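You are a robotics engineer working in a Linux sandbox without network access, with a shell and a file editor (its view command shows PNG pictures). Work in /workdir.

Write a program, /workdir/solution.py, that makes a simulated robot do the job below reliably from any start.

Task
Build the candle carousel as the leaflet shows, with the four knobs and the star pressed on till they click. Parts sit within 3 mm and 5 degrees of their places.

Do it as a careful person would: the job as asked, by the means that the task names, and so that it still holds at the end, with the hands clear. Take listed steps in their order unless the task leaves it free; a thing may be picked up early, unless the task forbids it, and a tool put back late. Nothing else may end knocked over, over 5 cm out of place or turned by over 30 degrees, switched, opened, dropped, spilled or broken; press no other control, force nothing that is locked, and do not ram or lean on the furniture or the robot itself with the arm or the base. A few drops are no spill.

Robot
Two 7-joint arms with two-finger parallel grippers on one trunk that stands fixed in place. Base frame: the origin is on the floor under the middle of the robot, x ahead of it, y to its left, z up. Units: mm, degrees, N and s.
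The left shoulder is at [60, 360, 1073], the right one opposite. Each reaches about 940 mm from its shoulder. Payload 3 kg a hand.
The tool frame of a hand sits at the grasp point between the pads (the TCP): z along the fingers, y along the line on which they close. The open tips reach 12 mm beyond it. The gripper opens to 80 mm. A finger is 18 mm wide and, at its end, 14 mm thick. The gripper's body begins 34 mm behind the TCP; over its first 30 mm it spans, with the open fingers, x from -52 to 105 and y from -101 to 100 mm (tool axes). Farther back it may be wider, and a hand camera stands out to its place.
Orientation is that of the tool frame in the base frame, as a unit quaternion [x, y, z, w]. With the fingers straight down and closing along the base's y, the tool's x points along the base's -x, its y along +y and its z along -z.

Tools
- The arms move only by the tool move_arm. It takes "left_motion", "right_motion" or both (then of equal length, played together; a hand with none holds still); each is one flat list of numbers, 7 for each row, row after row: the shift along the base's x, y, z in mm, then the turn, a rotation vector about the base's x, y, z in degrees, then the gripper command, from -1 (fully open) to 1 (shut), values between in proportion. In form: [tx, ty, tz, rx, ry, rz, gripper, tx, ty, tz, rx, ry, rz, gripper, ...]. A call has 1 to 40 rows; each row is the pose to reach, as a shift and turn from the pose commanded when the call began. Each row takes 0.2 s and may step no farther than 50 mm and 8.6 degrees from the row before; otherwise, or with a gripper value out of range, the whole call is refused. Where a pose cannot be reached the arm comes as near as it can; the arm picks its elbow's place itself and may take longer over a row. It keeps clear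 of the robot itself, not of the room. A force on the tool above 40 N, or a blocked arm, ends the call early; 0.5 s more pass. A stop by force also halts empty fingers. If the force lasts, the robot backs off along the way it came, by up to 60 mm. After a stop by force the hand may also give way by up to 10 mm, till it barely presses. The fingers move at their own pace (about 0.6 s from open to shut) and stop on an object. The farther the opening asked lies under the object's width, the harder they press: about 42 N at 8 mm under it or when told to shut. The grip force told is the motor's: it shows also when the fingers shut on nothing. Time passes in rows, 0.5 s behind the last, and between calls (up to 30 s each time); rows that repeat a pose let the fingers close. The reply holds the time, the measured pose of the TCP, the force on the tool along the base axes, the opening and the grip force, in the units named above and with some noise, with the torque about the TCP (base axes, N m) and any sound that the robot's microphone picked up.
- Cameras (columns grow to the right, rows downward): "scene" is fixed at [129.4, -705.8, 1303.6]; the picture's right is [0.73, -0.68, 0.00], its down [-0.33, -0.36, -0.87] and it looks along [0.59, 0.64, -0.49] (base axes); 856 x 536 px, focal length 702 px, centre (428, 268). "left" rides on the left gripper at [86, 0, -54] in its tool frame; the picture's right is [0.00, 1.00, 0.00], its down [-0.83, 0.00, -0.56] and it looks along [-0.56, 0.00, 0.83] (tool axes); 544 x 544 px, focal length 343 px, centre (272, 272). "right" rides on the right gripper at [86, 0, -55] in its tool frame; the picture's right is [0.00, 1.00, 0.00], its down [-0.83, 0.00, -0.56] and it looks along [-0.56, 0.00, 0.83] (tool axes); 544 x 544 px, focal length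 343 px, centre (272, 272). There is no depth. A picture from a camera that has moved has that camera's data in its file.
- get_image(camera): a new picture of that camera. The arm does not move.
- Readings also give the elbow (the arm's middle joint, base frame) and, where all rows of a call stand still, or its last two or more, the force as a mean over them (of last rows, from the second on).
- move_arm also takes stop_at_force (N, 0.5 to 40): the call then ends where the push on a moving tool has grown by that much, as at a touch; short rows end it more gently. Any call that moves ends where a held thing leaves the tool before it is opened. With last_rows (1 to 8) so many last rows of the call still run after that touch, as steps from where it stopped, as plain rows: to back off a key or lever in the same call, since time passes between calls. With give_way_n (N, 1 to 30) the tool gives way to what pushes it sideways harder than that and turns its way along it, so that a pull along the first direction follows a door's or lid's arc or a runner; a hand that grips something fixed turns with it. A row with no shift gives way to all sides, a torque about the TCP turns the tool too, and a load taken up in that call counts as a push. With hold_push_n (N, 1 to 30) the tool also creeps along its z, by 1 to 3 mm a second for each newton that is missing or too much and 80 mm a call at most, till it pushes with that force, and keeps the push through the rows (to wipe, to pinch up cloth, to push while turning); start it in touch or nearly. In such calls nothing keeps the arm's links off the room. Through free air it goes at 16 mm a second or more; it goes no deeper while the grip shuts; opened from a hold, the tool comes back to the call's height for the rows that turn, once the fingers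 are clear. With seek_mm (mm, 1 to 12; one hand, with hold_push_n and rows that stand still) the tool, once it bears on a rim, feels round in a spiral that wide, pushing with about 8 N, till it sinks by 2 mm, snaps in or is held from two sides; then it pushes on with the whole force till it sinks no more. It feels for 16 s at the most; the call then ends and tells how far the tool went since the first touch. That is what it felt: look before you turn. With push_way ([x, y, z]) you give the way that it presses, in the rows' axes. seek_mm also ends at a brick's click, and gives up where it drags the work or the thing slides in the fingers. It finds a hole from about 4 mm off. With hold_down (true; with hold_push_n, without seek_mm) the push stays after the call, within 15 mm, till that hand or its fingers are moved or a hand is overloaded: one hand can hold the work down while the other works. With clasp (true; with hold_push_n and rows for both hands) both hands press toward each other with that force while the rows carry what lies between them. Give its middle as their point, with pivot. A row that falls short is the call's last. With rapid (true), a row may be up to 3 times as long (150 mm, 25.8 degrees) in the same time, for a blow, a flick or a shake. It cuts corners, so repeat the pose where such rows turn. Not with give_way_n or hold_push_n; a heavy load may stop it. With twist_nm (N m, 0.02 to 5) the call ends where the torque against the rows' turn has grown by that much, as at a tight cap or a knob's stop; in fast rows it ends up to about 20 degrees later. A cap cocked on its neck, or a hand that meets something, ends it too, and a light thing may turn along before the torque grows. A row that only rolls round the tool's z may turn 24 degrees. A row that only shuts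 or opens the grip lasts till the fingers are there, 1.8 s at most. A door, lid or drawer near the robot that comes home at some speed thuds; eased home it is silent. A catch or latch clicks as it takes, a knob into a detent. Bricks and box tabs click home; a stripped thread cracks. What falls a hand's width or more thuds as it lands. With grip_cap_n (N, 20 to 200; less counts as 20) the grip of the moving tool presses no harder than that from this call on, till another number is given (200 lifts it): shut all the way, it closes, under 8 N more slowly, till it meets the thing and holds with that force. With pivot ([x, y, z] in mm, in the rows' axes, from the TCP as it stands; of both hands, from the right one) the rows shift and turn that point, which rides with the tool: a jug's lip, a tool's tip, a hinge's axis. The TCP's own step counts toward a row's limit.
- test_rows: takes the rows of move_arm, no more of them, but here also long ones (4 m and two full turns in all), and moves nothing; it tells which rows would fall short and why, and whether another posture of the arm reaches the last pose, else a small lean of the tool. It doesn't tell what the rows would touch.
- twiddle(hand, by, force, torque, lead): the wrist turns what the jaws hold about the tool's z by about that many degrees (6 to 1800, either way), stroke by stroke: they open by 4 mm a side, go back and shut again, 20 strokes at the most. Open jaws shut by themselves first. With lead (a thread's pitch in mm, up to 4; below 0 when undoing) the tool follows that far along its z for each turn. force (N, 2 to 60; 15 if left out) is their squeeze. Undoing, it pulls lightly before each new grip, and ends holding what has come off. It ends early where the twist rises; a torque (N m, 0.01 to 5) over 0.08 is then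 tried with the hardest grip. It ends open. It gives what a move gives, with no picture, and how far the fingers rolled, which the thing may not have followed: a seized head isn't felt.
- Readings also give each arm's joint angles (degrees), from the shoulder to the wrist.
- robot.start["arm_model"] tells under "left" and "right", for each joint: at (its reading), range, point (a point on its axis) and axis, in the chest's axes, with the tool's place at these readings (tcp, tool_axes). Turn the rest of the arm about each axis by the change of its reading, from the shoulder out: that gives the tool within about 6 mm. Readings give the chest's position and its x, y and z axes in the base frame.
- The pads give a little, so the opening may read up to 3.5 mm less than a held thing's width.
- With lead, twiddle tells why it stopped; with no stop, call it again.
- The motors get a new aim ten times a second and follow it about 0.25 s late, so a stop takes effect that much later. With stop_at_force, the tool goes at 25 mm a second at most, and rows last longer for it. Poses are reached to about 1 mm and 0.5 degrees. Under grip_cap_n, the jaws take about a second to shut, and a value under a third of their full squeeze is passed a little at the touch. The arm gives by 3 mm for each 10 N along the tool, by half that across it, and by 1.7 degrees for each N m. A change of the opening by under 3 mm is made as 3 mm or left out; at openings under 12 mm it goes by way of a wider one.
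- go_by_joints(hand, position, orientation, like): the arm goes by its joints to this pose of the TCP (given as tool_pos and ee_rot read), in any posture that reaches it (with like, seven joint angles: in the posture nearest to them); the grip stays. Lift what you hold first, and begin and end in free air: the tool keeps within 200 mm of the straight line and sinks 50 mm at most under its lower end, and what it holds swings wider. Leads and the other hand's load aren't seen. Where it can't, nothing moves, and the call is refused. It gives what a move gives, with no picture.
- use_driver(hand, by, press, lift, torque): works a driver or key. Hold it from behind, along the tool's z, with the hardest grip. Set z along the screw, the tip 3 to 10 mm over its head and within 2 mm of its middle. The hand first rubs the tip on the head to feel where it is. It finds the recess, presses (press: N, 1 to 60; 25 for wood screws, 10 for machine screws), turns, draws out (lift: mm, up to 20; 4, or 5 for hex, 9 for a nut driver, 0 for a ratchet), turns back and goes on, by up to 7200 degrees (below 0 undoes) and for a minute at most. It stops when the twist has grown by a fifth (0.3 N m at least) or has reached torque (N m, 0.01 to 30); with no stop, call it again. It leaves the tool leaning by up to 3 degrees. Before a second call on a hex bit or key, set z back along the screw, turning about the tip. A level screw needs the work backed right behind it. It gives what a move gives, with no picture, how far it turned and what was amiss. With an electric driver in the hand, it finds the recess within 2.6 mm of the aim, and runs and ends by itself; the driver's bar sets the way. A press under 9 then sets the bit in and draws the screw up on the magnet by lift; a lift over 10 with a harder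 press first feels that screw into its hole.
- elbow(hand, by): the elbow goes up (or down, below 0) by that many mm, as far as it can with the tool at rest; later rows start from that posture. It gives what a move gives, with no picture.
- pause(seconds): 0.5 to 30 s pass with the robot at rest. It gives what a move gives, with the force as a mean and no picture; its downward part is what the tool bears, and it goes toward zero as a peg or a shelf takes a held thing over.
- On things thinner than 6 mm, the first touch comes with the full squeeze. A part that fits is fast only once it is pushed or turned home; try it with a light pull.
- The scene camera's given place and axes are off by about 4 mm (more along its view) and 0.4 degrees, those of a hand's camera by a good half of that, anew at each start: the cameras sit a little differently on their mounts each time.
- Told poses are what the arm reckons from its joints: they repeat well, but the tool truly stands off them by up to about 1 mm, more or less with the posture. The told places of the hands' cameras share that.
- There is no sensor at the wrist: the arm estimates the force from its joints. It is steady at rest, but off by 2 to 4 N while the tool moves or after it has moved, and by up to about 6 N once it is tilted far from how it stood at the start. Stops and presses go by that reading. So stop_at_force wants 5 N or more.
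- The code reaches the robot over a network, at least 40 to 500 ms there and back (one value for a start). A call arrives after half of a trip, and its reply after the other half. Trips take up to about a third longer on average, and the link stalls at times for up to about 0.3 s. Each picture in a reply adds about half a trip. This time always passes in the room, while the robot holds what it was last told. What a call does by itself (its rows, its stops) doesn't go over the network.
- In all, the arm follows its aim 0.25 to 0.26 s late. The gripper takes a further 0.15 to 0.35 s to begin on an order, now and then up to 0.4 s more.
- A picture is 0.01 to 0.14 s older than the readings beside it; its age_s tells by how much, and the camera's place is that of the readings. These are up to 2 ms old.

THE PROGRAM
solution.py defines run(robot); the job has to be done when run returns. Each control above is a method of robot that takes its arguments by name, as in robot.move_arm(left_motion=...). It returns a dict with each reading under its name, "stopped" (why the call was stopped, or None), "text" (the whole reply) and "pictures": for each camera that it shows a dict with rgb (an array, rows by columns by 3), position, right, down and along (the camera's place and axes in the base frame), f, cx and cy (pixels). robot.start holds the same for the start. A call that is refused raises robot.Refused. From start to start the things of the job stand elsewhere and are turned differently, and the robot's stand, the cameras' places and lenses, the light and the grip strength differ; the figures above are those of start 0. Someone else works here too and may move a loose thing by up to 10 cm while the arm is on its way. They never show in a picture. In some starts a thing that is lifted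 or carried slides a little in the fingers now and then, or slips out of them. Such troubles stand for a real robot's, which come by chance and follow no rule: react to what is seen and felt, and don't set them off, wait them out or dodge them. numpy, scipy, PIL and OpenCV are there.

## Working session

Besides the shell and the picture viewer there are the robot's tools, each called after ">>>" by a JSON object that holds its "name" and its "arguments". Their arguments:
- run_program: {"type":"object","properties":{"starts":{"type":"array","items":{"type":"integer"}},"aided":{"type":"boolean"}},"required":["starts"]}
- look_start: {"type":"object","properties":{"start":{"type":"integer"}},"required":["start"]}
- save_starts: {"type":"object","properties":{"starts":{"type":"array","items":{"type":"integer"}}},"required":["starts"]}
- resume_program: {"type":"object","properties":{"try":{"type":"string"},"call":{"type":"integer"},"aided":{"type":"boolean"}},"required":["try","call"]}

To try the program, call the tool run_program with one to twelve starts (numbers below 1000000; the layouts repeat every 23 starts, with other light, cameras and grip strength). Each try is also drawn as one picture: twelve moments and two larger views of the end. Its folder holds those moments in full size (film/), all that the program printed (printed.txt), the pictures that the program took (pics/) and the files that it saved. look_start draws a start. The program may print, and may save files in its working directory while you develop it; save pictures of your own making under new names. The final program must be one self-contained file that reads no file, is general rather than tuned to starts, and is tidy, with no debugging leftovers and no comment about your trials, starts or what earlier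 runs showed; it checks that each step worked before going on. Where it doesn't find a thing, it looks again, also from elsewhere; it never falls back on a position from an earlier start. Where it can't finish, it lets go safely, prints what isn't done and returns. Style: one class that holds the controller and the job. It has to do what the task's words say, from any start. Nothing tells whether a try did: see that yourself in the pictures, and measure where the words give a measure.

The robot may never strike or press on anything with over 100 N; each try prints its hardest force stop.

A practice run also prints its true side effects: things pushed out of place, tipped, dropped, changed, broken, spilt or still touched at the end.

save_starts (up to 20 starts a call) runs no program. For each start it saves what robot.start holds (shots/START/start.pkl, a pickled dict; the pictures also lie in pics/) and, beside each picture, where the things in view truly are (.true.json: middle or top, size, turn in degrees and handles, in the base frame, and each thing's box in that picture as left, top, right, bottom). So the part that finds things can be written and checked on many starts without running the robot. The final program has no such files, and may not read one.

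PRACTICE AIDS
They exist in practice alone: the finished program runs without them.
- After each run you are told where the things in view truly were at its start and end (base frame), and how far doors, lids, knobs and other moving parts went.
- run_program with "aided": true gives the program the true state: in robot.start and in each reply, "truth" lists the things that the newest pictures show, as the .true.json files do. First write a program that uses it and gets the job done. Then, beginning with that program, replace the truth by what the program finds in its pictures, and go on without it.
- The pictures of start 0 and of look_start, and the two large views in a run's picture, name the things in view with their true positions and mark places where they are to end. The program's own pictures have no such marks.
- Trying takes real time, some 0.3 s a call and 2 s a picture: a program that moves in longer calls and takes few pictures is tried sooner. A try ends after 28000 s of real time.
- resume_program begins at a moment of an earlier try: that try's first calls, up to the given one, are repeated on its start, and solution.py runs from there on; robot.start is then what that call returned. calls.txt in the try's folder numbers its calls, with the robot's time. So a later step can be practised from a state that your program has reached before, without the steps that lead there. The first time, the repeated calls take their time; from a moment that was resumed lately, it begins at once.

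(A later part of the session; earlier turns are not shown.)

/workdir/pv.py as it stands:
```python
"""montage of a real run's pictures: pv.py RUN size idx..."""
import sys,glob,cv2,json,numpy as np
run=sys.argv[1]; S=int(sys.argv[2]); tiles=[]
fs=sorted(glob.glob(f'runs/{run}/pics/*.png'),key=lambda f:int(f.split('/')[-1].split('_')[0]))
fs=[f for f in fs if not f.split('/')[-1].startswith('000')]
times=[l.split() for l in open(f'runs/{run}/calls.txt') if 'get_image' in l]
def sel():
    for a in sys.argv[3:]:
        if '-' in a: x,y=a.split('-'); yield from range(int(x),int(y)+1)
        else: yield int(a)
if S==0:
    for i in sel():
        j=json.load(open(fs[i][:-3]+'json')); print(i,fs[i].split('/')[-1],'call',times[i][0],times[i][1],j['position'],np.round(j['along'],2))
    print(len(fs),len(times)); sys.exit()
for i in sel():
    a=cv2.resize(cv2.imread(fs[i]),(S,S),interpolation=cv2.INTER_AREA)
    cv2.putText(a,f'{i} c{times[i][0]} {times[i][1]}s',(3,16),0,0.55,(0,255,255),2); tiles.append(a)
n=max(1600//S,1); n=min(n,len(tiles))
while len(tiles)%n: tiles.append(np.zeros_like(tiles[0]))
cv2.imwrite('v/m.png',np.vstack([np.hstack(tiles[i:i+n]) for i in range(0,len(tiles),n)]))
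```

View /workdir/v/m.png

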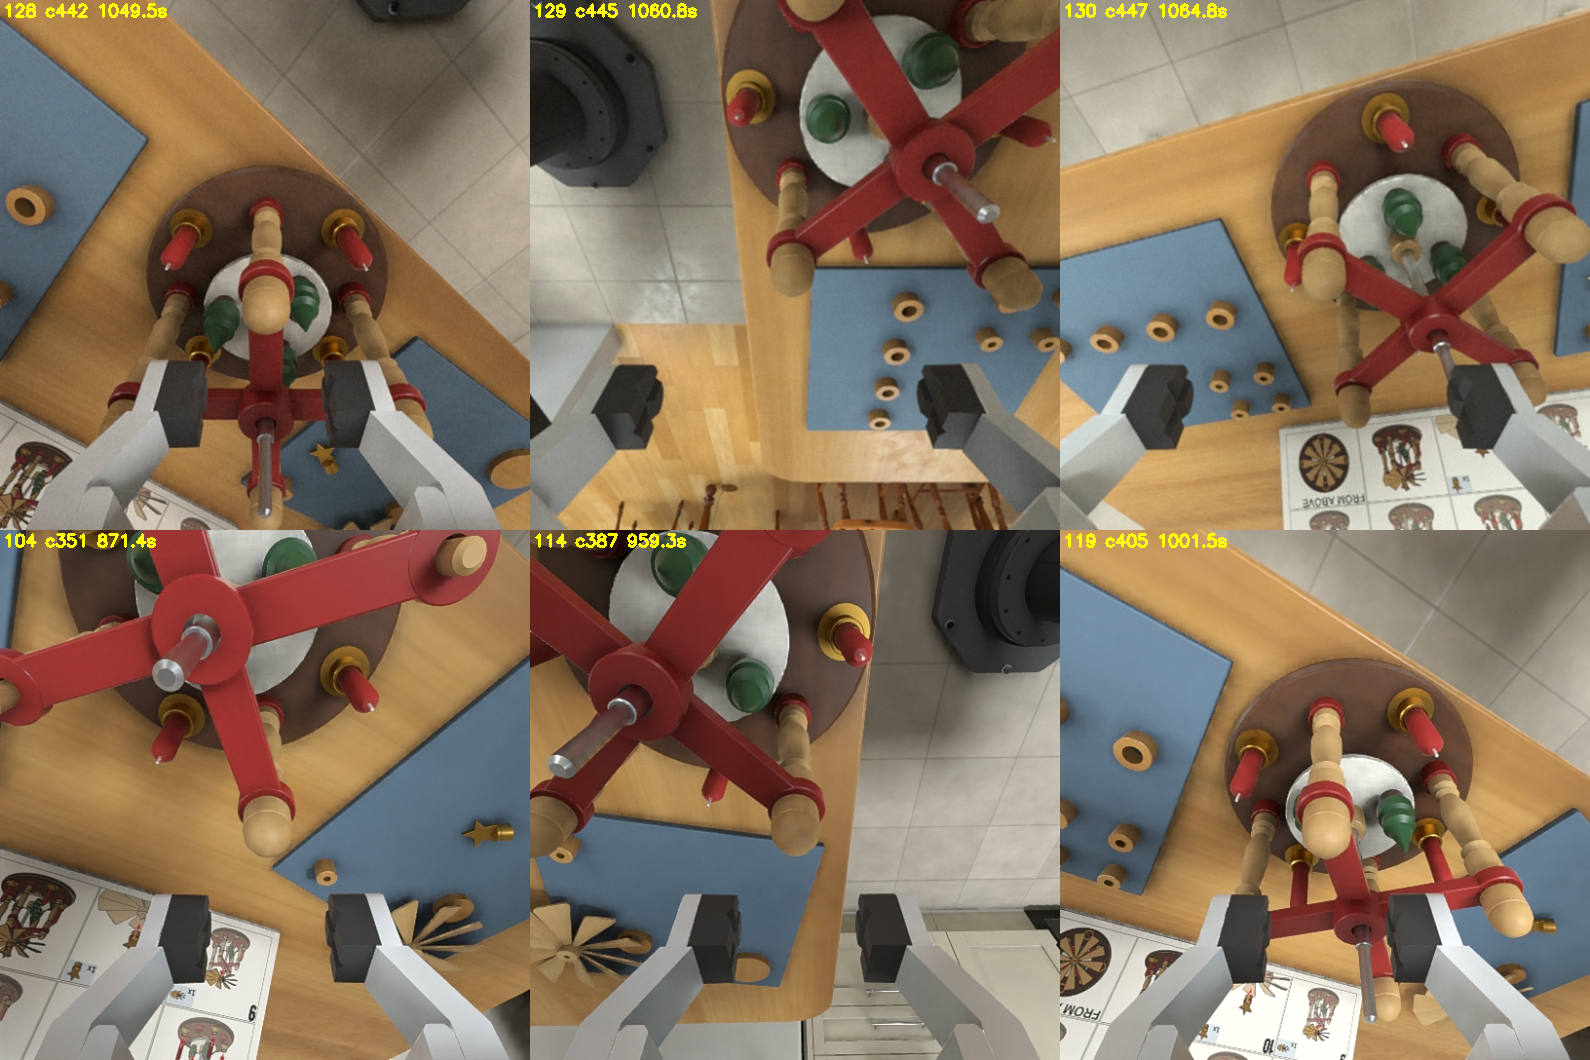

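>>> {"name": "run_program", "arguments": {"starts": [175,176,177,178,179,180,181]}}

```text
start 175: the program ran to its end; ended at 1350 s after 541 calls; force stops 0; side effects: none; picture: runs/065_start175/film.png
truly, at the start (base frame, mm): carousel base middle [765.0, -49.0, 758.0], turned -91.0 degrees; steel spindle middle [882.0, 121.0, 833.0], turned -90.0 degrees; white turntable middle [660.0, 364.0, 762.0], turned 178.0 degrees; fir tree middle [822.0, 115.0, 775.0], turned -57.0 degrees; fir tree middle [675.0, 208.0, 775.0], turned -62.0 degrees; fir tree middle [645.0, 147.0, 775.0], turned -40.0 degrees; turned pillar middle [885.0, -210.0, 814.0], turned -90.0 degrees; turned pillar middle [885.0, -265.0, 814.0], turned -90.0 degrees; turned pillar middle [825.0, -210.0, 814.0], turned -90.0 degrees; turned pillar middle [825.0, -265.0, 814.0], turned -90.0 degrees; red cross brace middle [902.0, -415.0, 758.0], turned -111.0 degrees; little red candle middle [730.0, -220.0, 778.0], turned -90.0 degrees; little red candle middle [730.0, -286.0, 778.0], turned -90.0 degrees; little red candle middle [730.0, -352.0, 778.0], turned -90.0 degrees; little red candle middle [730.0, -418.0, 778.0], turned -90.0 degrees; fan wheel middle [842.0, 290.0, 767.0], turned -160.0 degrees
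truly, at the end (base frame, mm): carousel base middle [687.0, -49.0, 758.0], turned -86.0 degrees; steel spindle middle [687.0, -48.0, 843.0], turned -147.0 degrees; white turntable middle [687.0, -48.0, 795.0], turned 50.0 degrees; fir tree middle [656.0, -59.0, 815.0], turned -9.0 degrees; fir tree middle [693.0, -16.0, 815.0], turned -130.0 degrees; fir tree middle [712.0, -70.0, 815.0], turned 16.0 degrees; turned pillar middle [641.0, -102.0, 824.0], turned -77.0 degrees; turned pillar middle [634.0, -3.0, 824.0], turned -76.0 degrees; turned pillar middle [740.0, -95.0, 824.0], turned -9.0 degrees; turned pillar middle [733.0, 4.0, 824.0], turned -85.0 degrees; red cross brace middle [687.0, -49.0, 877.0], turned -41.0 degrees; little red candle middle [606.0, -54.0, 791.0], turned -70.0 degrees; little red candle middle [692.0, -130.0, 791.0], turned -41.0 degrees; little red candle middle [682.0, 32.0, 791.0], turned -26.0 degrees; little red candle middle [768.0, -43.0, 791.0], turned -87.0 degrees; fan wheel middle [687.0, -49.0, 905.0], turned 129.0 degrees
Hitch: the star slipped out of the hand
The carousel is built.

start 176: the program ran to its end; ended at 1458 s after 493 calls; force stops 0; side effects: none; picture: runs/065_start176/film.png
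truly, at the start (base frame, mm): carousel base middle [735.0, 110.0, 758.0], turned -90.0 degrees; steel spindle middle [830.0, 286.0, 833.0], turned -89.0 degrees; white turntable middle [582.0, 506.0, 762.0], turned -58.0 degrees; fir tree middle [603.0, 298.0, 775.0], turned -82.0 degrees; fir tree middle [686.0, 216.0, 756.0], turned -174.0 degrees; fir tree middle [697.0, 355.0, 775.0], turned -4.0 degrees; turned pillar middle [851.0, -62.0, 814.0], turned -87.0 degrees; turned pillar middle [853.0, -117.0, 814.0], turned -87.0 degrees; turned pillar middle [791.0, -65.0, 814.0], turned -87.0 degrees; turned pillar middle [793.0, -120.0, 814.0], turned -87.0 degrees; red cross brace middle [814.0, -236.0, 764.0], turned -42.0 degrees; little red candle middle [696.0, -79.0, 778.0], turned -87.0 degrees; little red candle middle [700.0, -145.0, 778.0], turned -87.0 degrees; little red candle middle [703.0, -211.0, 778.0], turned -87.0 degrees; little red candle middle [706.0, -277.0, 778.0], turned -87.0 degrees; fan wheel middle [828.0, 523.0, 759.0], turned -144.0 degrees
truly, at the end (base frame, mm): carousel base middle [641.0, 109.0, 758.0], turned -90.0 degrees; steel spindle middle [641.0, 109.0, 843.0], turned -140.0 degrees; white turntable middle [642.0, 109.0, 795.0], turned -20.0 degrees; fir tree middle [674.0, 114.0, 815.0], turned 125.0 degrees; fir tree middle [620.0, 134.0, 815.0], turned -139.0 degrees; fir tree middle [631.0, 78.0, 815.0], turned 51.0 degrees; turned pillar middle [592.0, 59.0, 824.0], turned -71.0 degrees; turned pillar middle [591.0, 158.0, 824.0], turned -86.0 degrees; turned pillar middle [690.0, 159.0, 824.0], turned -118.0 degrees; turned pillar middle [691.0, 60.0, 824.0], turned -74.0 degrees; red cross brace middle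 [640.0, 109.0, 877.0], turned -45.0 degrees; little red candle middle [722.0, 109.0, 791.0], turned -86.0 degrees; little red candle middle [641.0, 190.0, 791.0], turned -87.0 degrees; little red candle middle [560.0, 109.0, 791.0], turned -56.0 degrees; little red candle middle [641.0, 28.0, 791.0], turned -26.0 degrees; fan wheel middle [641.0, 109.0, 905.0], turned 141.0 degrees
The carousel is built.

start 177: the program ran to its end; ended at 1159 s after 470 calls; force stops 0; side effects: none; picture: runs/065_start177/film.png
truly, at the start (base frame, mm): carousel base middle [767.0, 31.0, 758.0], turned -90.0 degrees; steel spindle middle [835.0, 208.0, 833.0], turned -90.0 degrees; white turntable middle [647.0, 398.0, 769.0], turned -90.0 degrees; fir tree middle [772.0, 175.0, 775.0], turned 146.0 degrees; fir tree middle [597.0, 183.0, 775.0], turned 136.0 degrees; fir tree middle [656.0, 211.0, 775.0], turned 44.0 degrees; turned pillar middle [847.0, -171.0, 814.0], turned -92.0 degrees; turned pillar middle [845.0, -226.0, 814.0], turned -92.0 degrees; turned pillar middle [787.0, -169.0, 814.0], turned -92.0 degrees; turned pillar middle [785.0, -224.0, 814.0], turned -92.0 degrees; red cross brace middle [795.0, -341.0, 764.0], turned -47.0 degrees; little red candle middle [692.0, -175.0, 778.0], turned -92.0 degrees; little red candle middle [689.0, -241.0, 778.0], turned -92.0 degrees; little red candle middle [687.0, -307.0, 778.0], turned -92.0 degrees; little red candle middle [684.0, -373.0, 778.0], turned -92.0 degrees; fan wheel middle [849.0, 363.0, 759.0], turned -9.0 degrees
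truly, at the end (base frame, mm): carousel base middle [640.0, 29.0, 758.0], turned -90.0 degrees; steel spindle middle [640.0, 30.0, 843.0], turned -115.0 degrees; white turntable middle [641.0, 30.0, 795.0], turned -97.0 degrees; fir tree middle [608.0, 33.0, 815.0], turned 155.0 degrees; fir tree middle [654.0, -1.0, 815.0], turned -159.0 degrees; fir tree middle [660.0, 56.0, 815.0], turned -38.0 degrees; turned pillar middle [590.0, -20.0, 824.0], turned -75.0 degrees; turned pillar middle [591.0, 79.0, 824.0], turned -91.0 degrees; turned pillar middle [689.0, -20.0, 824.0], turned -16.0 degrees; turned pillar middle [690.0, 79.0, 824.0], turned -15.0 degrees; red cross brace middle [640.0, 29.0, 877.0], turned -45.0 degrees; little red candle middle [640.0, -52.0, 791.0], turned -57.0 degrees; little red candle middle [559.0, 30.0, 791.0], turned -76.0 degrees; little red candle middle [641.0, 110.0, 791.0], turned -48.0 degrees; little red candle middle [721.0, 29.0, 791.0], turned -63.0 degrees; fan wheel middle [640.0, 29.0, 905.0], turned -90.0 degrees
The carousel is built.

start 178: the program ran to its end; ended at 1234 s after 510 calls; force stops 0; side effects: none; picture: runs/065_start178/film.png
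truly, at the start (base frame, mm): carousel base middle [722.0, 4.0, 758.0], turned -89.0 degrees; steel spindle middle [805.0, 171.0, 833.0], turned -97.0 degrees; white turntable middle [625.0, 394.0, 769.0], turned 18.0 degrees; fir tree middle [581.0, 306.0, 775.0], turned 15.0 degrees; fir tree middle [682.0, 291.0, 775.0], turned -9.0 degrees; fir tree middle [705.0, 120.0, 756.0], turned 142.0 degrees; turned pillar middle [841.0, -160.0, 814.0], turned -91.0 degrees; turned pillar middle [841.0, -215.0, 814.0], turned -91.0 degrees; turned pillar middle [781.0, -160.0, 814.0], turned -91.0 degrees; turned pillar middle [781.0, -215.0, 814.0], turned -91.0 degrees; red cross brace middle [795.0, -332.0, 764.0], turned -46.0 degrees; little red candle middle [686.0, -169.0, 778.0], turned -91.0 degrees; little red candle middle [686.0, -235.0, 778.0], turned -91.0 degrees; little red candle middle [685.0, -301.0, 778.0], turned -91.0 degrees; little red candle middle [684.0, -367.0, 778.0], turned -91.0 degrees; fan wheel middle [834.0, 353.0, 759.0], turned 59.0 degrees
truly, at the end (base frame, mm): carousel base middle [640.0, 3.0, 758.0], turned -89.0 degrees; steel spindle middle [640.0, 3.0, 843.0], turned -108.0 degrees; white turntable middle [641.0, 3.0, 795.0], turned 16.0 degrees; fir tree middle [650.0, -29.0, 815.0], turned 66.0 degrees; fir tree middle [608.0, 11.0, 815.0], turned -24.0 degrees; fir tree middle [663.0, 27.0, 815.0], turned -168.0 degrees; turned pillar middle [591.0, -48.0, 824.0], turned -71.0 degrees; turned pillar middle [590.0, 52.0, 824.0], turned -104.0 degrees; turned pillar middle [690.0, -46.0, 824.0], turned -14.0 degrees; turned pillar middle [688.0, 54.0, 824.0], turned -11.0 degrees; red cross brace middle [640.0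, 3.0, 877.0], turned -44.0 degrees; little red candle middle [642.0, -78.0, 791.0], turned -55.0 degrees; little red candle middle [559.0, 1.0, 791.0], turned -73.0 degrees; little red candle middle [638.0, 84.0, 791.0], turned -44.0 degrees; little red candle middle [722.0, 5.0, 791.0], turned -60.0 degrees; fan wheel middle [640.0, 4.0, 905.0], turned -16.0 degrees
Hitch: the star slipped out of the hand
The carousel is built.

start 179: the program ran to its end; ended at 2061 s after 756 calls; force stops 0; side effects: none; picture: runs/065_start179/film.png
truly, at the start (base frame, mm): carousel base middle [735.0, 60.0, 758.0], turned -90.0 degrees; steel spindle middle [834.0, 247.0, 833.0], turned -93.0 degrees; white turntable middle [671.0, 457.0, 769.0], turned -169.0 degrees; fir tree middle [785.0, 291.0, 775.0], turned -118.0 degrees; fir tree middle [685.0, 193.0, 767.0], turned 70.0 degrees; fir tree middle [576.0, 278.0, 767.0], turned -168.0 degrees; turned pillar middle [835.0, -110.0, 814.0], turned -90.0 degrees; turned pillar middle [835.0, -165.0, 814.0], turned -90.0 degrees; turned pillar middle [775.0, -110.0, 814.0], turned -90.0 degrees; turned pillar middle [775.0, -165.0, 814.0], turned -90.0 degrees; red cross brace middle [790.0, -282.0, 764.0], turned -45.0 degrees; little red candle middle [680.0, -120.0, 778.0], turned -90.0 degrees; little red candle middle [680.0, -186.0, 778.0], turned -90.0 degrees; little red candle middle [680.0, -252.0, 778.0], turned -90.0 degrees; little red candle middle [680.0, -318.0, 778.0], turned -90.0 degrees; fan wheel middle [855.0, 428.0, 759.0], turned -75.0 degrees
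truly, at the end (base frame, mm): carousel base middle [641.0, 30.0, 758.0], turned -88.0 degrees; steel spindle middle [641.0, 30.0, 843.0], turned -121.0 degrees; white turntable middle [641.0, 29.0, 795.0], turned 75.0 degrees; fir tree middle [633.0, 61.0, 815.0], turned 169.0 degrees; fir tree middle [618.0, 6.0, 815.0], turned 143.0 degrees; fir tree middle [673.0, 21.0, 815.0], turned -107.0 degrees; turned pillar middle [593.0, -21.0, 824.0], turned -72.0 degrees; turned pillar middle [590.0, 78.0, 824.0], turned -98.0 degrees; turned pillar middle [689.0, 81.0, 824.0], turned -28.0 degrees; turned pillar middle [692.0, -18.0, 824.0], turned -12.0 degrees; red cross brace middle [640.0, 30.0, 877.0], turned -43.0 degrees; little red candle middle [643.0, -51.0, 791.0], turned -57.0 degrees; little red candle middle [560.0, 27.0, 791.0], turned -71.0 degrees; little red candle middle [638.0, 111.0, 791.0], turned -42.0 degrees; little red candle middle [722.0, 33.0, 791.0], turned -89.0 degrees; fan wheel middle [855.0, 428.0, 759.0], turned -75.0 degrees
Hitch: the base is not where it was
Hitch: the knob lies where there is no way to take it
Hitch: the knob lies where there is no way to take it
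Hitch: the knob lies where there is no way to take it
Hitch: the knob lies where there is no way to take it
Hitch: the knob lies where there is no way to take it
Hitch: the knob lies where there is no way to take it
Hitch: the knob lies where there is no way to take it
Hitch: the knob is not where it was
Hitch: the knob lies where there is no way to take it
Not done: knob, fan, star

start 180: the program ran to its end; ended at 1249 s after 528 calls; force stops 0; side effects: none; picture: runs/065_start180/film.png
truly, at the start (base frame, mm): carousel base middle [756.0, 134.0, 758.0], turned -86.0 degrees; steel spindle middle [826.0, 300.0, 833.0], turned -91.0 degrees; white turntable middle [670.0, 481.0, 769.0], turned -32.0 degrees; fir tree middle [835.0, 349.0, 775.0], turned -122.0 degrees; fir tree middle [787.0, 348.0, 775.0], turned 151.0 degrees; fir tree middle [596.0, 242.0, 767.0], turned -54.0 degrees; turned pillar middle [835.0, -60.0, 814.0], turned -90.0 degrees; turned pillar middle [835.0, -115.0, 814.0], turned -90.0 degrees; turned pillar middle [775.0, -60.0, 814.0], turned -90.0 degrees; turned pillar middle [775.0, -115.0, 814.0], turned -90.0 degrees; red cross brace middle [864.0, -276.0, 756.0], turned -73.0 degrees; little red candle middle [680.0, -70.0, 778.0], turned -90.0 degrees; little red candle middle [680.0, -136.0, 778.0], turned -90.0 degrees; little red candle middle [680.0, -202.0, 778.0], turned -90.0 degrees; little red candle middle [680.0, -268.0, 778.0], turned -90.0 degrees; fan wheel middle [851.0, 508.0, 759.0], turned 79.0 degrees
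truly, at the end (base frame, mm): carousel base middle [641.0, 135.0, 758.0], turned -86.0 degrees; steel spindle middle [641.0, 135.0, 843.0], turned -164.0 degrees; white turntable middle [641.0, 135.0, 795.0], turned 15.0 degrees; fir tree middle [649.0, 103.0, 815.0], turned -15.0 degrees; fir tree middle [609.0, 144.0, 815.0], turned 165.0 degrees; fir tree middle [665.0, 158.0, 815.0], turned -124.0 degrees; turned pillar middle [595.0, 82.0, 824.0], turned -73.0 degrees; turned pillar middle [588.0, 180.0, 824.0], turned -119.0 degrees; turned pillar middle [687.0, 188.0, 824.0], turned -128.0 degrees; turned pillar middle [694.0, 88.0, 824.0], turned -70.0 degrees; red cross brace middle [641.0, 135.0, 877.0], turned -41.0 degrees; little red candle middle [722.0, 140.0, 791.0], turned -86.0 degrees; little red candle middle [635.0, 215.0, 791.0], turned -112.0 degrees; little red candle middle [560.0, 129.0, 791.0], turned -54.0 degrees; little red candle middle [647.0, 54.0, 791.0], turned -42.0 degrees; fan wheel middle [641.0, 135.0, 905.0], turned 17.0 degrees
The carousel is built.

start 181: the program ran to its end; ended at 1551 s after 532 calls; force stops 0; side effects: none; picture: runs/065_start181/film.png
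truly, at the start (base frame, mm): carousel base middle [732.0, 104.0, 758.0], turned -95.0 degrees; steel spindle middle [816.0, 278.0, 833.0], turned -91.0 degrees; white turntable middle [589.0, 529.0, 762.0], turned 151.0 degrees; fir tree middle [684.0, 320.0, 775.0], turned 60.0 degrees; fir tree middle [711.0, 251.0, 775.0], turned 139.0 degrees; fir tree middle [580.0, 291.0, 775.0], turned -68.0 degrees; turned pillar middle [835.0, -60.0, 814.0], turned -90.0 degrees; turned pillar middle [835.0, -115.0, 814.0], turned -90.0 degrees; turned pillar middle [775.0, -60.0, 814.0], turned -90.0 degrees; turned pillar middle [775.0, -115.0, 814.0], turned -90.0 degrees; red cross brace middle [864.0, -263.0, 756.0], turned -71.0 degrees; little red candle middle [680.0, -70.0, 778.0], turned -90.0 degrees; little red candle middle [680.0, -136.0, 778.0], turned -90.0 degrees; little red candle middle [680.0, -202.0, 778.0], turned -90.0 degrees; little red candle middle [680.0, -268.0, 778.0], turned -90.0 degrees; fan wheel middle [820.0, 449.0, 759.0], turned -6.0 degrees
truly, at the end (base frame, mm): carousel base middle [641.0, 102.0, 758.0], turned -95.0 degrees; steel spindle middle [640.0, 102.0, 843.0], turned -155.0 degrees; white turntable middle [641.0, 102.0, 795.0], turned 13.0 degrees; fir tree middle [665.0, 125.0, 815.0], turned -61.0 degrees; fir tree middle [609.0, 112.0, 815.0], turned 148.0 degrees; fir tree middle [648.0, 70.0, 815.0], turned -51.0 degrees; turned pillar middle [587.0, 57.0, 824.0], turned -61.0 degrees; turned pillar middle [596.0, 156.0, 824.0], turned -100.0 degrees; turned pillar middle [695.0, 147.0, 824.0], turned -128.0 degrees; turned pillar middle [685.0, 48.0, 824.0], turned -16.0 degrees; red cross brace middle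 [641.0, 101.0, 877.0], turned -50.0 degrees; little red candle middle [722.0, 95.0, 791.0], turned -95.0 degrees; little red candle middle [648.0, 183.0, 791.0], turned -109.0 degrees; little red candle middle [560.0, 110.0, 791.0], turned -64.0 degrees; little red candle middle [633.0, 22.0, 791.0], turned -51.0 degrees; fan wheel middle [640.0, 102.0, 905.0], turned -76.0 degrees
Hitch: the turntable cannot be got at
The carousel is built.
```

```bash
cd /workdir; cat real.py; python pv.py 065_start179 0 0-260 2>/dev/null | awk '{print $1,$4,$6,$7,$8}' | tr -d '[],' | awk '{printf "%s:c%s(%d %d %d) ", $1,$2,$3,$4,$5}'
```

```text
"""views of a run made with the real file"""
from ana import *
import json,pickle
def pictures(run):
    fs=sorted(glob.glob(f'/workdir/runs/{run}/pics/*.png'),key=lambda f:int(f.split('/')[-1].split('_')[0]))
    first=[f for f in fs if '/000_' in f]; fs=[f for f in fs if '/000_' not in f]
    return first,fs
def pic(f):
    j=json.load(open(f[:-3]+'json')); j={k:(np.array(v) if isinstance(v,list) else v) for k,v in j.items()}; j['rgb']=cv2.imread(f)[...,::-1].copy(); j['hand']='left' if 'left' in f else 'right'; return j
class Real:
    def __init__(s,run,start):
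        first,s.fs=pictures(run); st=pickle.load(open(f'/workdir/shots/{start}/start.pkl','rb'))
        s.c=c=Carousel(Record(start=st)); s.hands={h.name:h for h in c.hands}
        for h,idx in (('left',range(0,6)),('right',range(6,12))):
            ps_=[pic(s.fs[i]) for i in idx]; hand=s.hands[h]; hand.mount=camera_mount(ps_); hand.balance=colour_balance([c.view_of(hand,p) for p in ps_])
    def view(s,i,w=80):
        p=pic(s.fs[i] if isinstance(i,int) else i); s.c.reading=dict(s.c.reading,**{p['hand']+'_grip_width':w}); return s.c.view_of(s.hands[p['hand']],p)
0:c3(484 490 1044) 1:c5(638 513 1043) 2:c7(634 290 1044) 3:c9(484 291 1044) 4:c11(486 75 1044) 5:c13(634 91 1044) 6:c16(485 -429 1044) 7:c18(638 -452 1044) 8:c20(636 -229 1043) 9:c22(485 -229 1044) 10:c24(486 -15 1044) 11:c26(635 -29 1043) 12:c29(650 61 879) 13:c31(713 142 879) 14:c33(704 140 854) 15:c43(558 37 877) 16:c45(641 -25 877) 17:c48(485 491 1044) 18:c50(637 512 1043) 19:c52(635 291 1045) 20:c54(484 290 1044) 21:c56(485 76 1043) 22:c58(634 90 1044) 23:c61(485 -429 1044) 24:c63(638 -452 1044) 25:c65(635 -230 1044) 26:c67(485 -229 1043) 27:c69(486 -15 1044) 28:c71(635 -29 1043) 29:c74(631 18 874) 30:c76(548 -45 874) 31:c83(617 7 878) 32:c85(700 -56 878) 33:c88(665 109 853) 34:c98(559 7 877) 35:c101(641 -55 877) 36:c104(725 249 933) 37:c106(778 341 934) 38:c108(741 248 957) 39:c114(557 75 990) 40:c120(559 74 991) 41:c122(597 414 889) 42:c124(611 517 888) 43:c126(570 368 794) 44:c133(603 159 974) 45:c140(601 161 842) 46:c142(494 256 885) 47:c144(535 352 886) 48:c147(551 179 786) 49:c153(747 -49 853) 50:c159(746 -49 856) 51:c163(599 193 887) 52:c165(664 276 886) 53:c167(613 265 787) 54:c174(529 -43 851) 55:c180(530 -45 855) 56:c182(703 268 895) 57:c184(742 365 894) 58:c186(684 292 795) 59:c193(602 160 852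) 60:c199(601 160 856) 61:c203(637 -390 899) 62:c205(598 -295 899) 63:c207(600 -364 873) 64:c213(645 -17 890) 65:c219(642 -15 890) 66:c221(594 -251 900) 67:c223(658 -333 899) 68:c225(595 -252 889) 69:c231(580 48 904) 70:c237(580 48 907) 71:c239(597 -95 900) 72:c241(604 -195 878) 73:c243(597 -143 890) 74:c249(586 -116 904) 75:c255(584 -113 905) 76:c257(666 -133 911) 77:c259(566 -127 889) 78:c261(639 -259 899) 79:c263(598 -162 898) 80:c265(597 -209 868) 81:c271(487 -17 904) 82:c277(487 -18 906) 83:c280(505 122 890) 84:c282(473 28 910) 85:c286(569 -180 827) 86:c288(526 -101 872) 87:c290(682 -54 913) 88:c293(836 -169 934) 89:c296(701 -154 959) 90:c299(700 -152 908) 91:c303(693 -1 960) 92:c307(692 -2 917) 93:c309(691 -4 917) 94:c312(691 -4 961) 95:c314(691 -164 934) 96:c316(721 -257 913) 97:c318(692 -187 927) 98:c321(693 -187 908) 99:c325(696 -102 961) 100:c329(697 -102 917) 101:c331(695 -103 917) 102:c334(695 -103 962) 103:c336(725 -226 889) 104:c338(805 -267 913) 105:c340(745 -189 946) 106:c343(744 -189 894) 107:c347(499 50 947) 108:c351(500 49 903) 109:c353(499 48 903) 110:c356(499 48 948) 111:c360(567 162 942) 112:c362(504 78 943) 113:c366(757 -185 915) 114:c368(730 -80 914) 115:c370(740 -135 902) 116:c373(739 -134 881) 117:c377(513 -73 934) 118:c381(512 -72 890) 119:c383(510 -73 891) 120:c386(510 -72 935) 121:c388(748 -355 883) 122:c390(709 -259 884) 123:c392(695 -378 822) 124:c398(549 -69 1001) 125:c404(549 -68 958) 126:c406(507 -167 879) 127:c408(570 -250 878) 128:c411(561 -90 837) 129:c417(685 169 984) 130:c424(686 168 987) 131:c431(523 -219 879) 132:c433(586 -302 879) 133:c435(523 -238 836) 134:c441(673 -102 984) 135:c447(674 -101 987) 136:c449(715 -176 880) 137:c451(655 -72 881) 138:c453(661 -90 850) 139:c459(538 23 999) 140:c466(540 25 1001) 141:c469(587 165 1007)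 142:c471(505 101 1006) 143:c478(607 -193 787) 144:c480(508 -152 784) 145:c488(540 -183 824) 146:c490(464 -124 824) 147:c496(484 491 1044) 148:c498(637 512 1044) 149:c500(635 291 1044) 150:c502(484 290 1044) 151:c504(485 76 1044) 152:c506(635 90 1043) 153:c509(485 -430 1044) 154:c511(638 -452 1044) 155:c513(635 -230 1043) 156:c515(485 -230 1043) 157:c517(487 -14 1044) 158:c519(635 -30 1043) 159:c521(542 -179 827) 160:c523(454 -126 799) 161:c527(484 491 1043) 162:c529(638 512 1044) 163:c531(634 290 1044) 164:c533(485 290 1044) 165:c535(486 76 1044) 166:c537(634 90 1043) 167:c540(485 -430 1044) 168:c542(638 -452 1044) 169:c544(635 -229 1043) 170:c546(485 -230 1044) 171:c548(486 -15 1043) 172:c550(635 -30 1044) 173:c552(541 -179 827) 174:c554(454 -126 798) 175:c561(478 -130 825) 176:c563(555 -191 823) 177:c569(537 -181 824) 178:c571(460 -122 824) 179:c575(484 491 1044) 180:c577(637 512 1044) 181:c579(635 291 1045) 182:c581(484 289 1043) 183:c583(485 76 1044) 184:c585(634 90 1044) 185:c588(484 -430 1044) 186:c590(639 -452 1043) 187:c592(635 -230 1043) 188:c594(485 -230 1044) 189:c596(486 -15 1044) 190:c598(635 -29 1044) 191:c600(810 -148 816) 192:c602(811 -148 816) 193:c605(484 491 1044) 194:c607(638 511 1044) 195:c609(634 292 1044) 196:c611(484 290 1044) 197:c613(486 76 1044) 198:c615(634 91 1043) 199:c619(485 -429 1043) 200:c621(638 -453 1044) 201:c623(635 -230 1044) 202:c625(485 -230 1043) 203:c627(486 -15 1044) 204:c629(635 -31 1044) 205:c631(537 -181 827) 206:c633(460 -123 827) 207:c636(484 490 1044) 208:c638(637 513 1043) 209:c640(634 291 1044) 210:c642(485 290 1044) 211:c644(486 75 1044) 212:c646(634 90 1044) 213:c649(485 -429 1044) 214:c651(638 -452 1043) 215:c653(635 -230 1043) 216:c655(485 -230 1044) 217:c657(486 -15 1044) 218:c659(636 -29 1045) 219:c661(810 -148 815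) 220:c663(810 -149 816) 221:c666(484 490 1044) 222:c668(637 512 1044) 223:c670(634 290 1044) 224:c672(484 290 1044) 225:c674(486 76 1044) 226:c676(634 91 1044) 227:c679(485 -430 1044) 228:c681(638 -452 1043) 229:c683(635 -229 1045) 230:c685(485 -229 1044) 231:c687(486 -15 1043) 232:c689(634 -29 1044) 233:c691(811 -146 816) 234:c693(812 -145 816) 235:c696(484 491 1044) 236:c698(637 511 1043) 237:c700(634 290 1044) 238:c702(485 291 1044) 239:c704(485 76 1044) 240:c706(635 91 1043) 241:c709(485 -429 1044) 242:c711(638 -452 1044) 243:c713(635 -230 1044) 244:c715(485 -230 1044) 245:c717(486 -15 1043) 246:c719(634 -30 1044) 247:c722(501 284 867) 248:c724(542 381 868) 249:c726(485 489 1045) 250:c728(637 513 1043) 251:c730(634 291 1043) 252:c732(484 290 1045) 253:c734(485 76 1044) 254:c736(635 90 1044) 255:c739(485 -430 1043) 256:c741(638 -452 1043) 257:c743(635 -230 1044) 258:c745(485 -230 1044) 259:c747(487 -14 1044) 260:c749(634 -30 1044) 263:c(0 0 0) 
```

View /workdir/runs/065_start179/film.png

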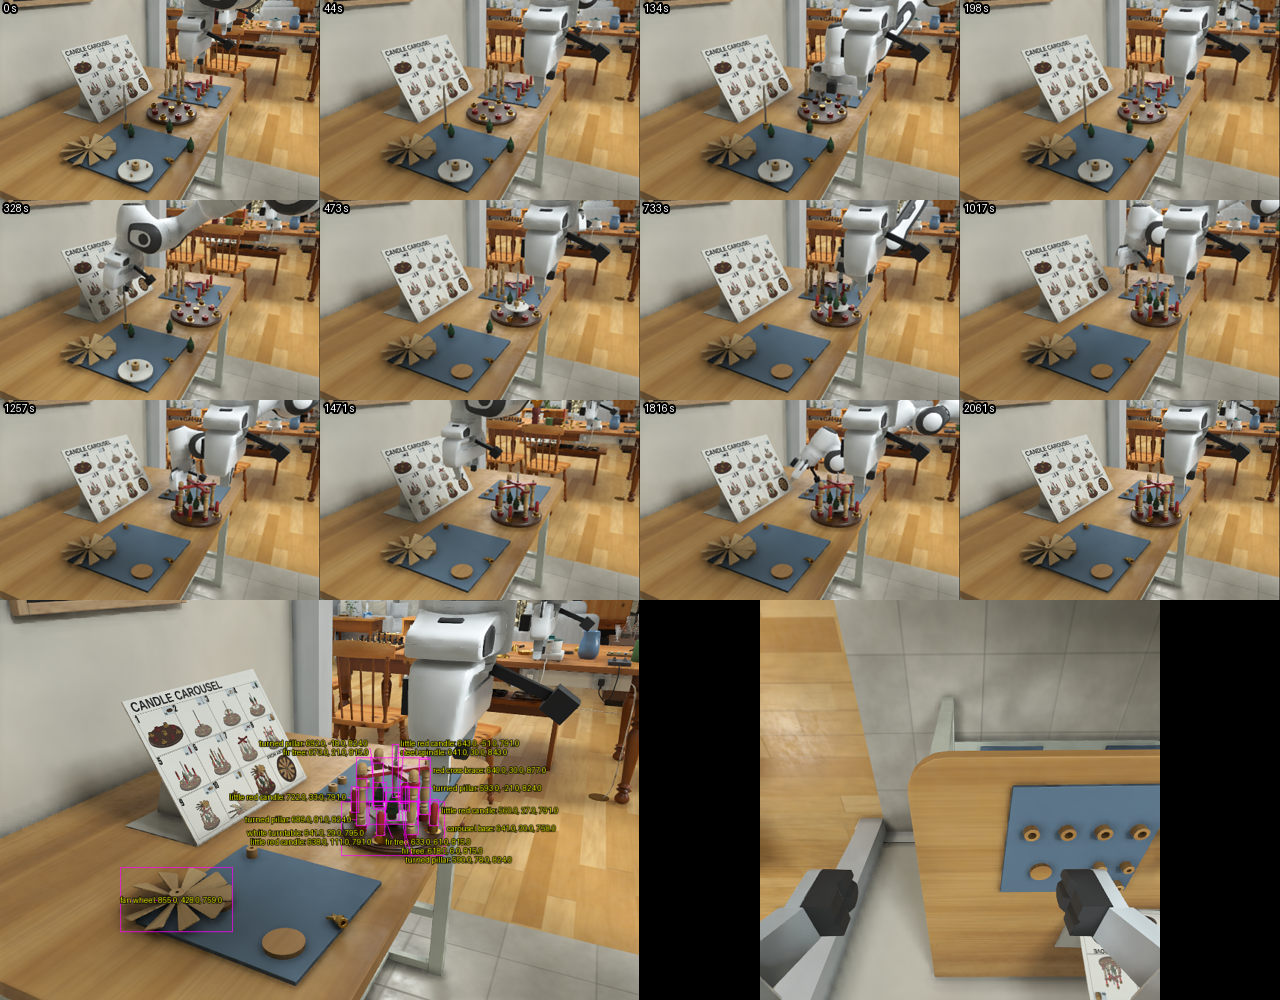

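```bash
cd /workdir; python pv.py 065_start179 400 76 77 83 84 143 144 145 146 159 160 175 177 178 191 192 205
```

```text
(no output)
```

View /workdir/v/m.png

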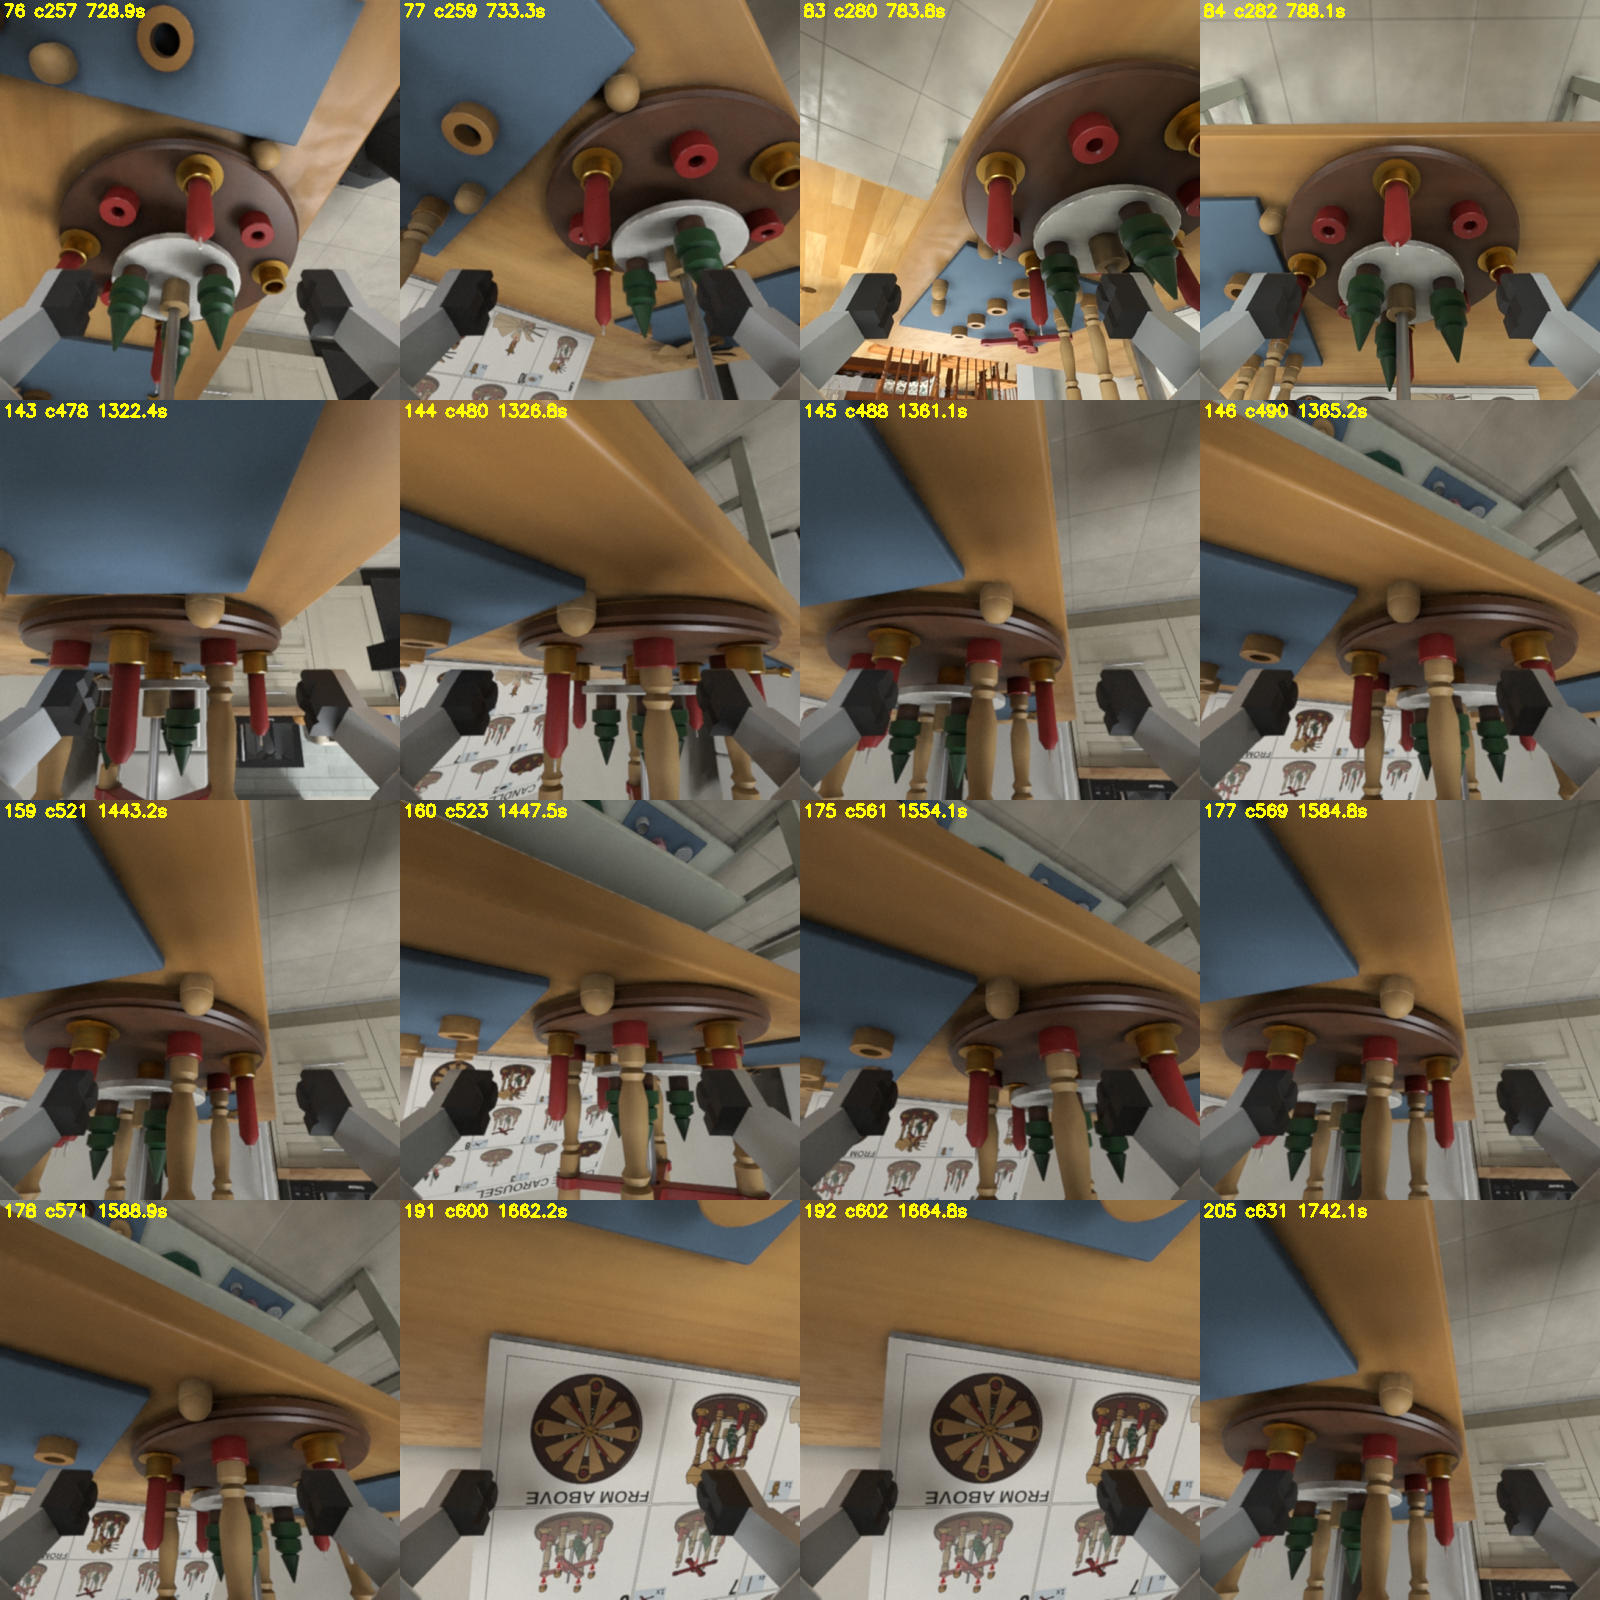

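>>> {"name": "save_starts", "arguments": {"starts": [179]}}

```text
shots/179: start.pkl, pics/000_scene.true.json, pics/000_right.true.json, pics/000_left.true.json
```

```bash
cd /workdir; python pv.py 065_start179 400 4 10 15 21 27 29 30 33 34 35 85 86; sed -n 74,102p runs/065_start179/calls.txt | paste -sd'|'; sed -n 98,157p src/c_parts.py
```

```text
74 204.1 s get_image|75 208.3 s move_arm|76 208.7 s get_image|77 222.0 s move_arm|78 228.1 s move_arm|79 231.8 s move_arm|80 239.3 s move_arm|81 240.9 s move_arm|82 245.8 s move_arm|83 246.1 s get_image|84 250.2 s move_arm|85 250.4 s get_image|86 257.1 s move_arm|87 263.1 s move_arm|88 263.4 s get_image|89 267.0 s move_arm|90 268.6 s move_arm|91 269.9 s move_arm|92 274.6 s move_arm|93 276.0 s move_arm|94 277.9 s move_arm|95 279.5 s move_arm|96 285.0 s move_arm|97 290.6 s move_arm|98 290.9 s get_image|99 295.1 s move_arm|100 296.9 s elbow|101 297.2 s get_image|102 303.3 s move_arm
                  tilts=tilts, asides=asides, price=price)


def crosswise(height, width, dip, turns=24, **more):
    """A grip on the sides of a lying part."""
    return grip((0, 0, height), width, dip, turns, (90, 270), **more)


def lengthwise(long, dip, turns=24):
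    """A grip on the ends of a lying part, to get it away from an edge that it has rolled against."""
    return grip((0, 0, long / 2), long, dip, turns, (0, 180), (-15, 0, 15), (0, -4, 4), 3)


def part(shape, host, seats, entry, upright, lying=(), tilts=(0,), period=0, lean=2.0, topples=None, holder=None,
         yaws=24, clicks=False, rocks=False):
    """A kind of part.

    host: the kind that it goes on. seats: its places on the base (for trees, on the turntable).
    entry: how far it goes down from where it meets the host. upright, lying: its grips. tilts: how it may rest.
    period: the turn after which it looks the same (0 if round). lean: how far it may lean when upright.
    topples: the lean up to which it rights itself (None if it cannot stand). holder: the cup that it comes in.
    yaws: in how many turns it may sit in its seat. rocks: whether it rocks out of its seat if let go leaning."""
    return Record(shape=shape, host=host, seats=seats, entry=entry, upright=upright, lying=lying, tilts=tilts,
                  period=period, lean=lean, topples=topples, holder=holder, yaws=yaws, clicks=clicks, rocks=rocks,
                  pushes=(20, 30) if clicks else (13,))


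def ring_of(count, radius, height, first=0.0):
    return [pose(radius * toward(first + 360 * k / count) + height * UP) for k in range(count)]


def holder_shape(radius, height, bore):
    return make_shape(tube(bore, radius, -2, height - 2, "wood"))


PARTS = {
    "base": part(base_shape(), None, [np.eye(4)], 0, grip((0, 0, 29), 23.5, 8, 4, (0, 22, 45, 67)),
                 period=90, lean=0.02),
    "spindle": part(spindle_shape(), "base", ring_of(1, 0, 20), 16, grip((0, 0, 145), 5.4, 10), [crosswise(115, 8, 3)],
                    (0, 93), holder=holder_shape(10, 16, 3.5)),
    "turntable": part(turntable_shape(), "spindle", ring_of(1, 0, 42), 144,
                      grip((PEG_RING, 0, 12), 6, 4.5, 3, (150, 165, 180, 195, 210)), period=120, lean=8, topples=0),
    "tree": part(tree_shape(), "turntable", ring_of(3, PEG_RING, 6), 11, grip((0, 0, 18), 25, 4),
                 [crosswise(20, 25, (10, 7, 3)), lengthwise(54, 8)], (0, 92), topples=8),
    "candle": part(candle_shape(), "base", ring_of(4, CANDLE_RING, 21), 14, grip((0, 0, 44), 14, 9),
                   [crosswise(42, 14, 5.5), lengthwise(60, 5)], (0, 90), topples=0, holder=holder_shape(14, 14, 7.5)),
    "pillar": part(pillar_shape(), "base", ring_of(4, PILLAR_RING, 20, 45), 14, grip((0, 0, 101), 18, 8),
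                   [crosswise(101, 18, 7), crosswise(54, 18, 7, price=2), crosswise(19, 18, 7, price=4)],
                   (0, 90), holder=holder_shape(11, 16, 4.5), rocks=True),
    "brace": part(brace_shape(), "pillar", [standing((0, 0, 129), 45)], 60,
                  grip((42, 0, 4), 15, (10, 6, 2.5), 4, (0, 180)), period=90, lean=6, topples=0, yaws=4),
    "knob": part(knob_shape(), "brace", ring_of(4, PILLAR_RING, 137, 45), 11, grip((0, 0, 6), 19, 4.3),
                 [crosswise(11, 19, (8.3, 4.5)), lengthwise(21, 7)], (0, 28, 90, 152, 180), topples=16, clicks=True),
    "fan": part(fan_shape(), "spindle", ring_of(1, 0, 154), 33, grip((0, 0, 19), 23, 2.5, 10, (0, 18)),
                period=36, lean=6, topples=0),
    "star": part(star_shape(), "fan", ring_of(1, 0, 176.5), 11, grip((0, 0, 26), 3.8, 7, 2, asides=(0, -5, 5)),
                 [crosswise(29, 29.5, 2.5, 1, price=2), crosswise(0.5, 15.6, (9, 5.5), 1, tilts=(-20, -10, 0, 10, 20)),
                  crosswise(3, 15.6, 6, 1, tilts=(-45, -32, 32)), lengthwise(39.5, 3.5, 1)],
                 (0, 103.3, -75.5), period=180, topples=18, clicks=True),
}
```

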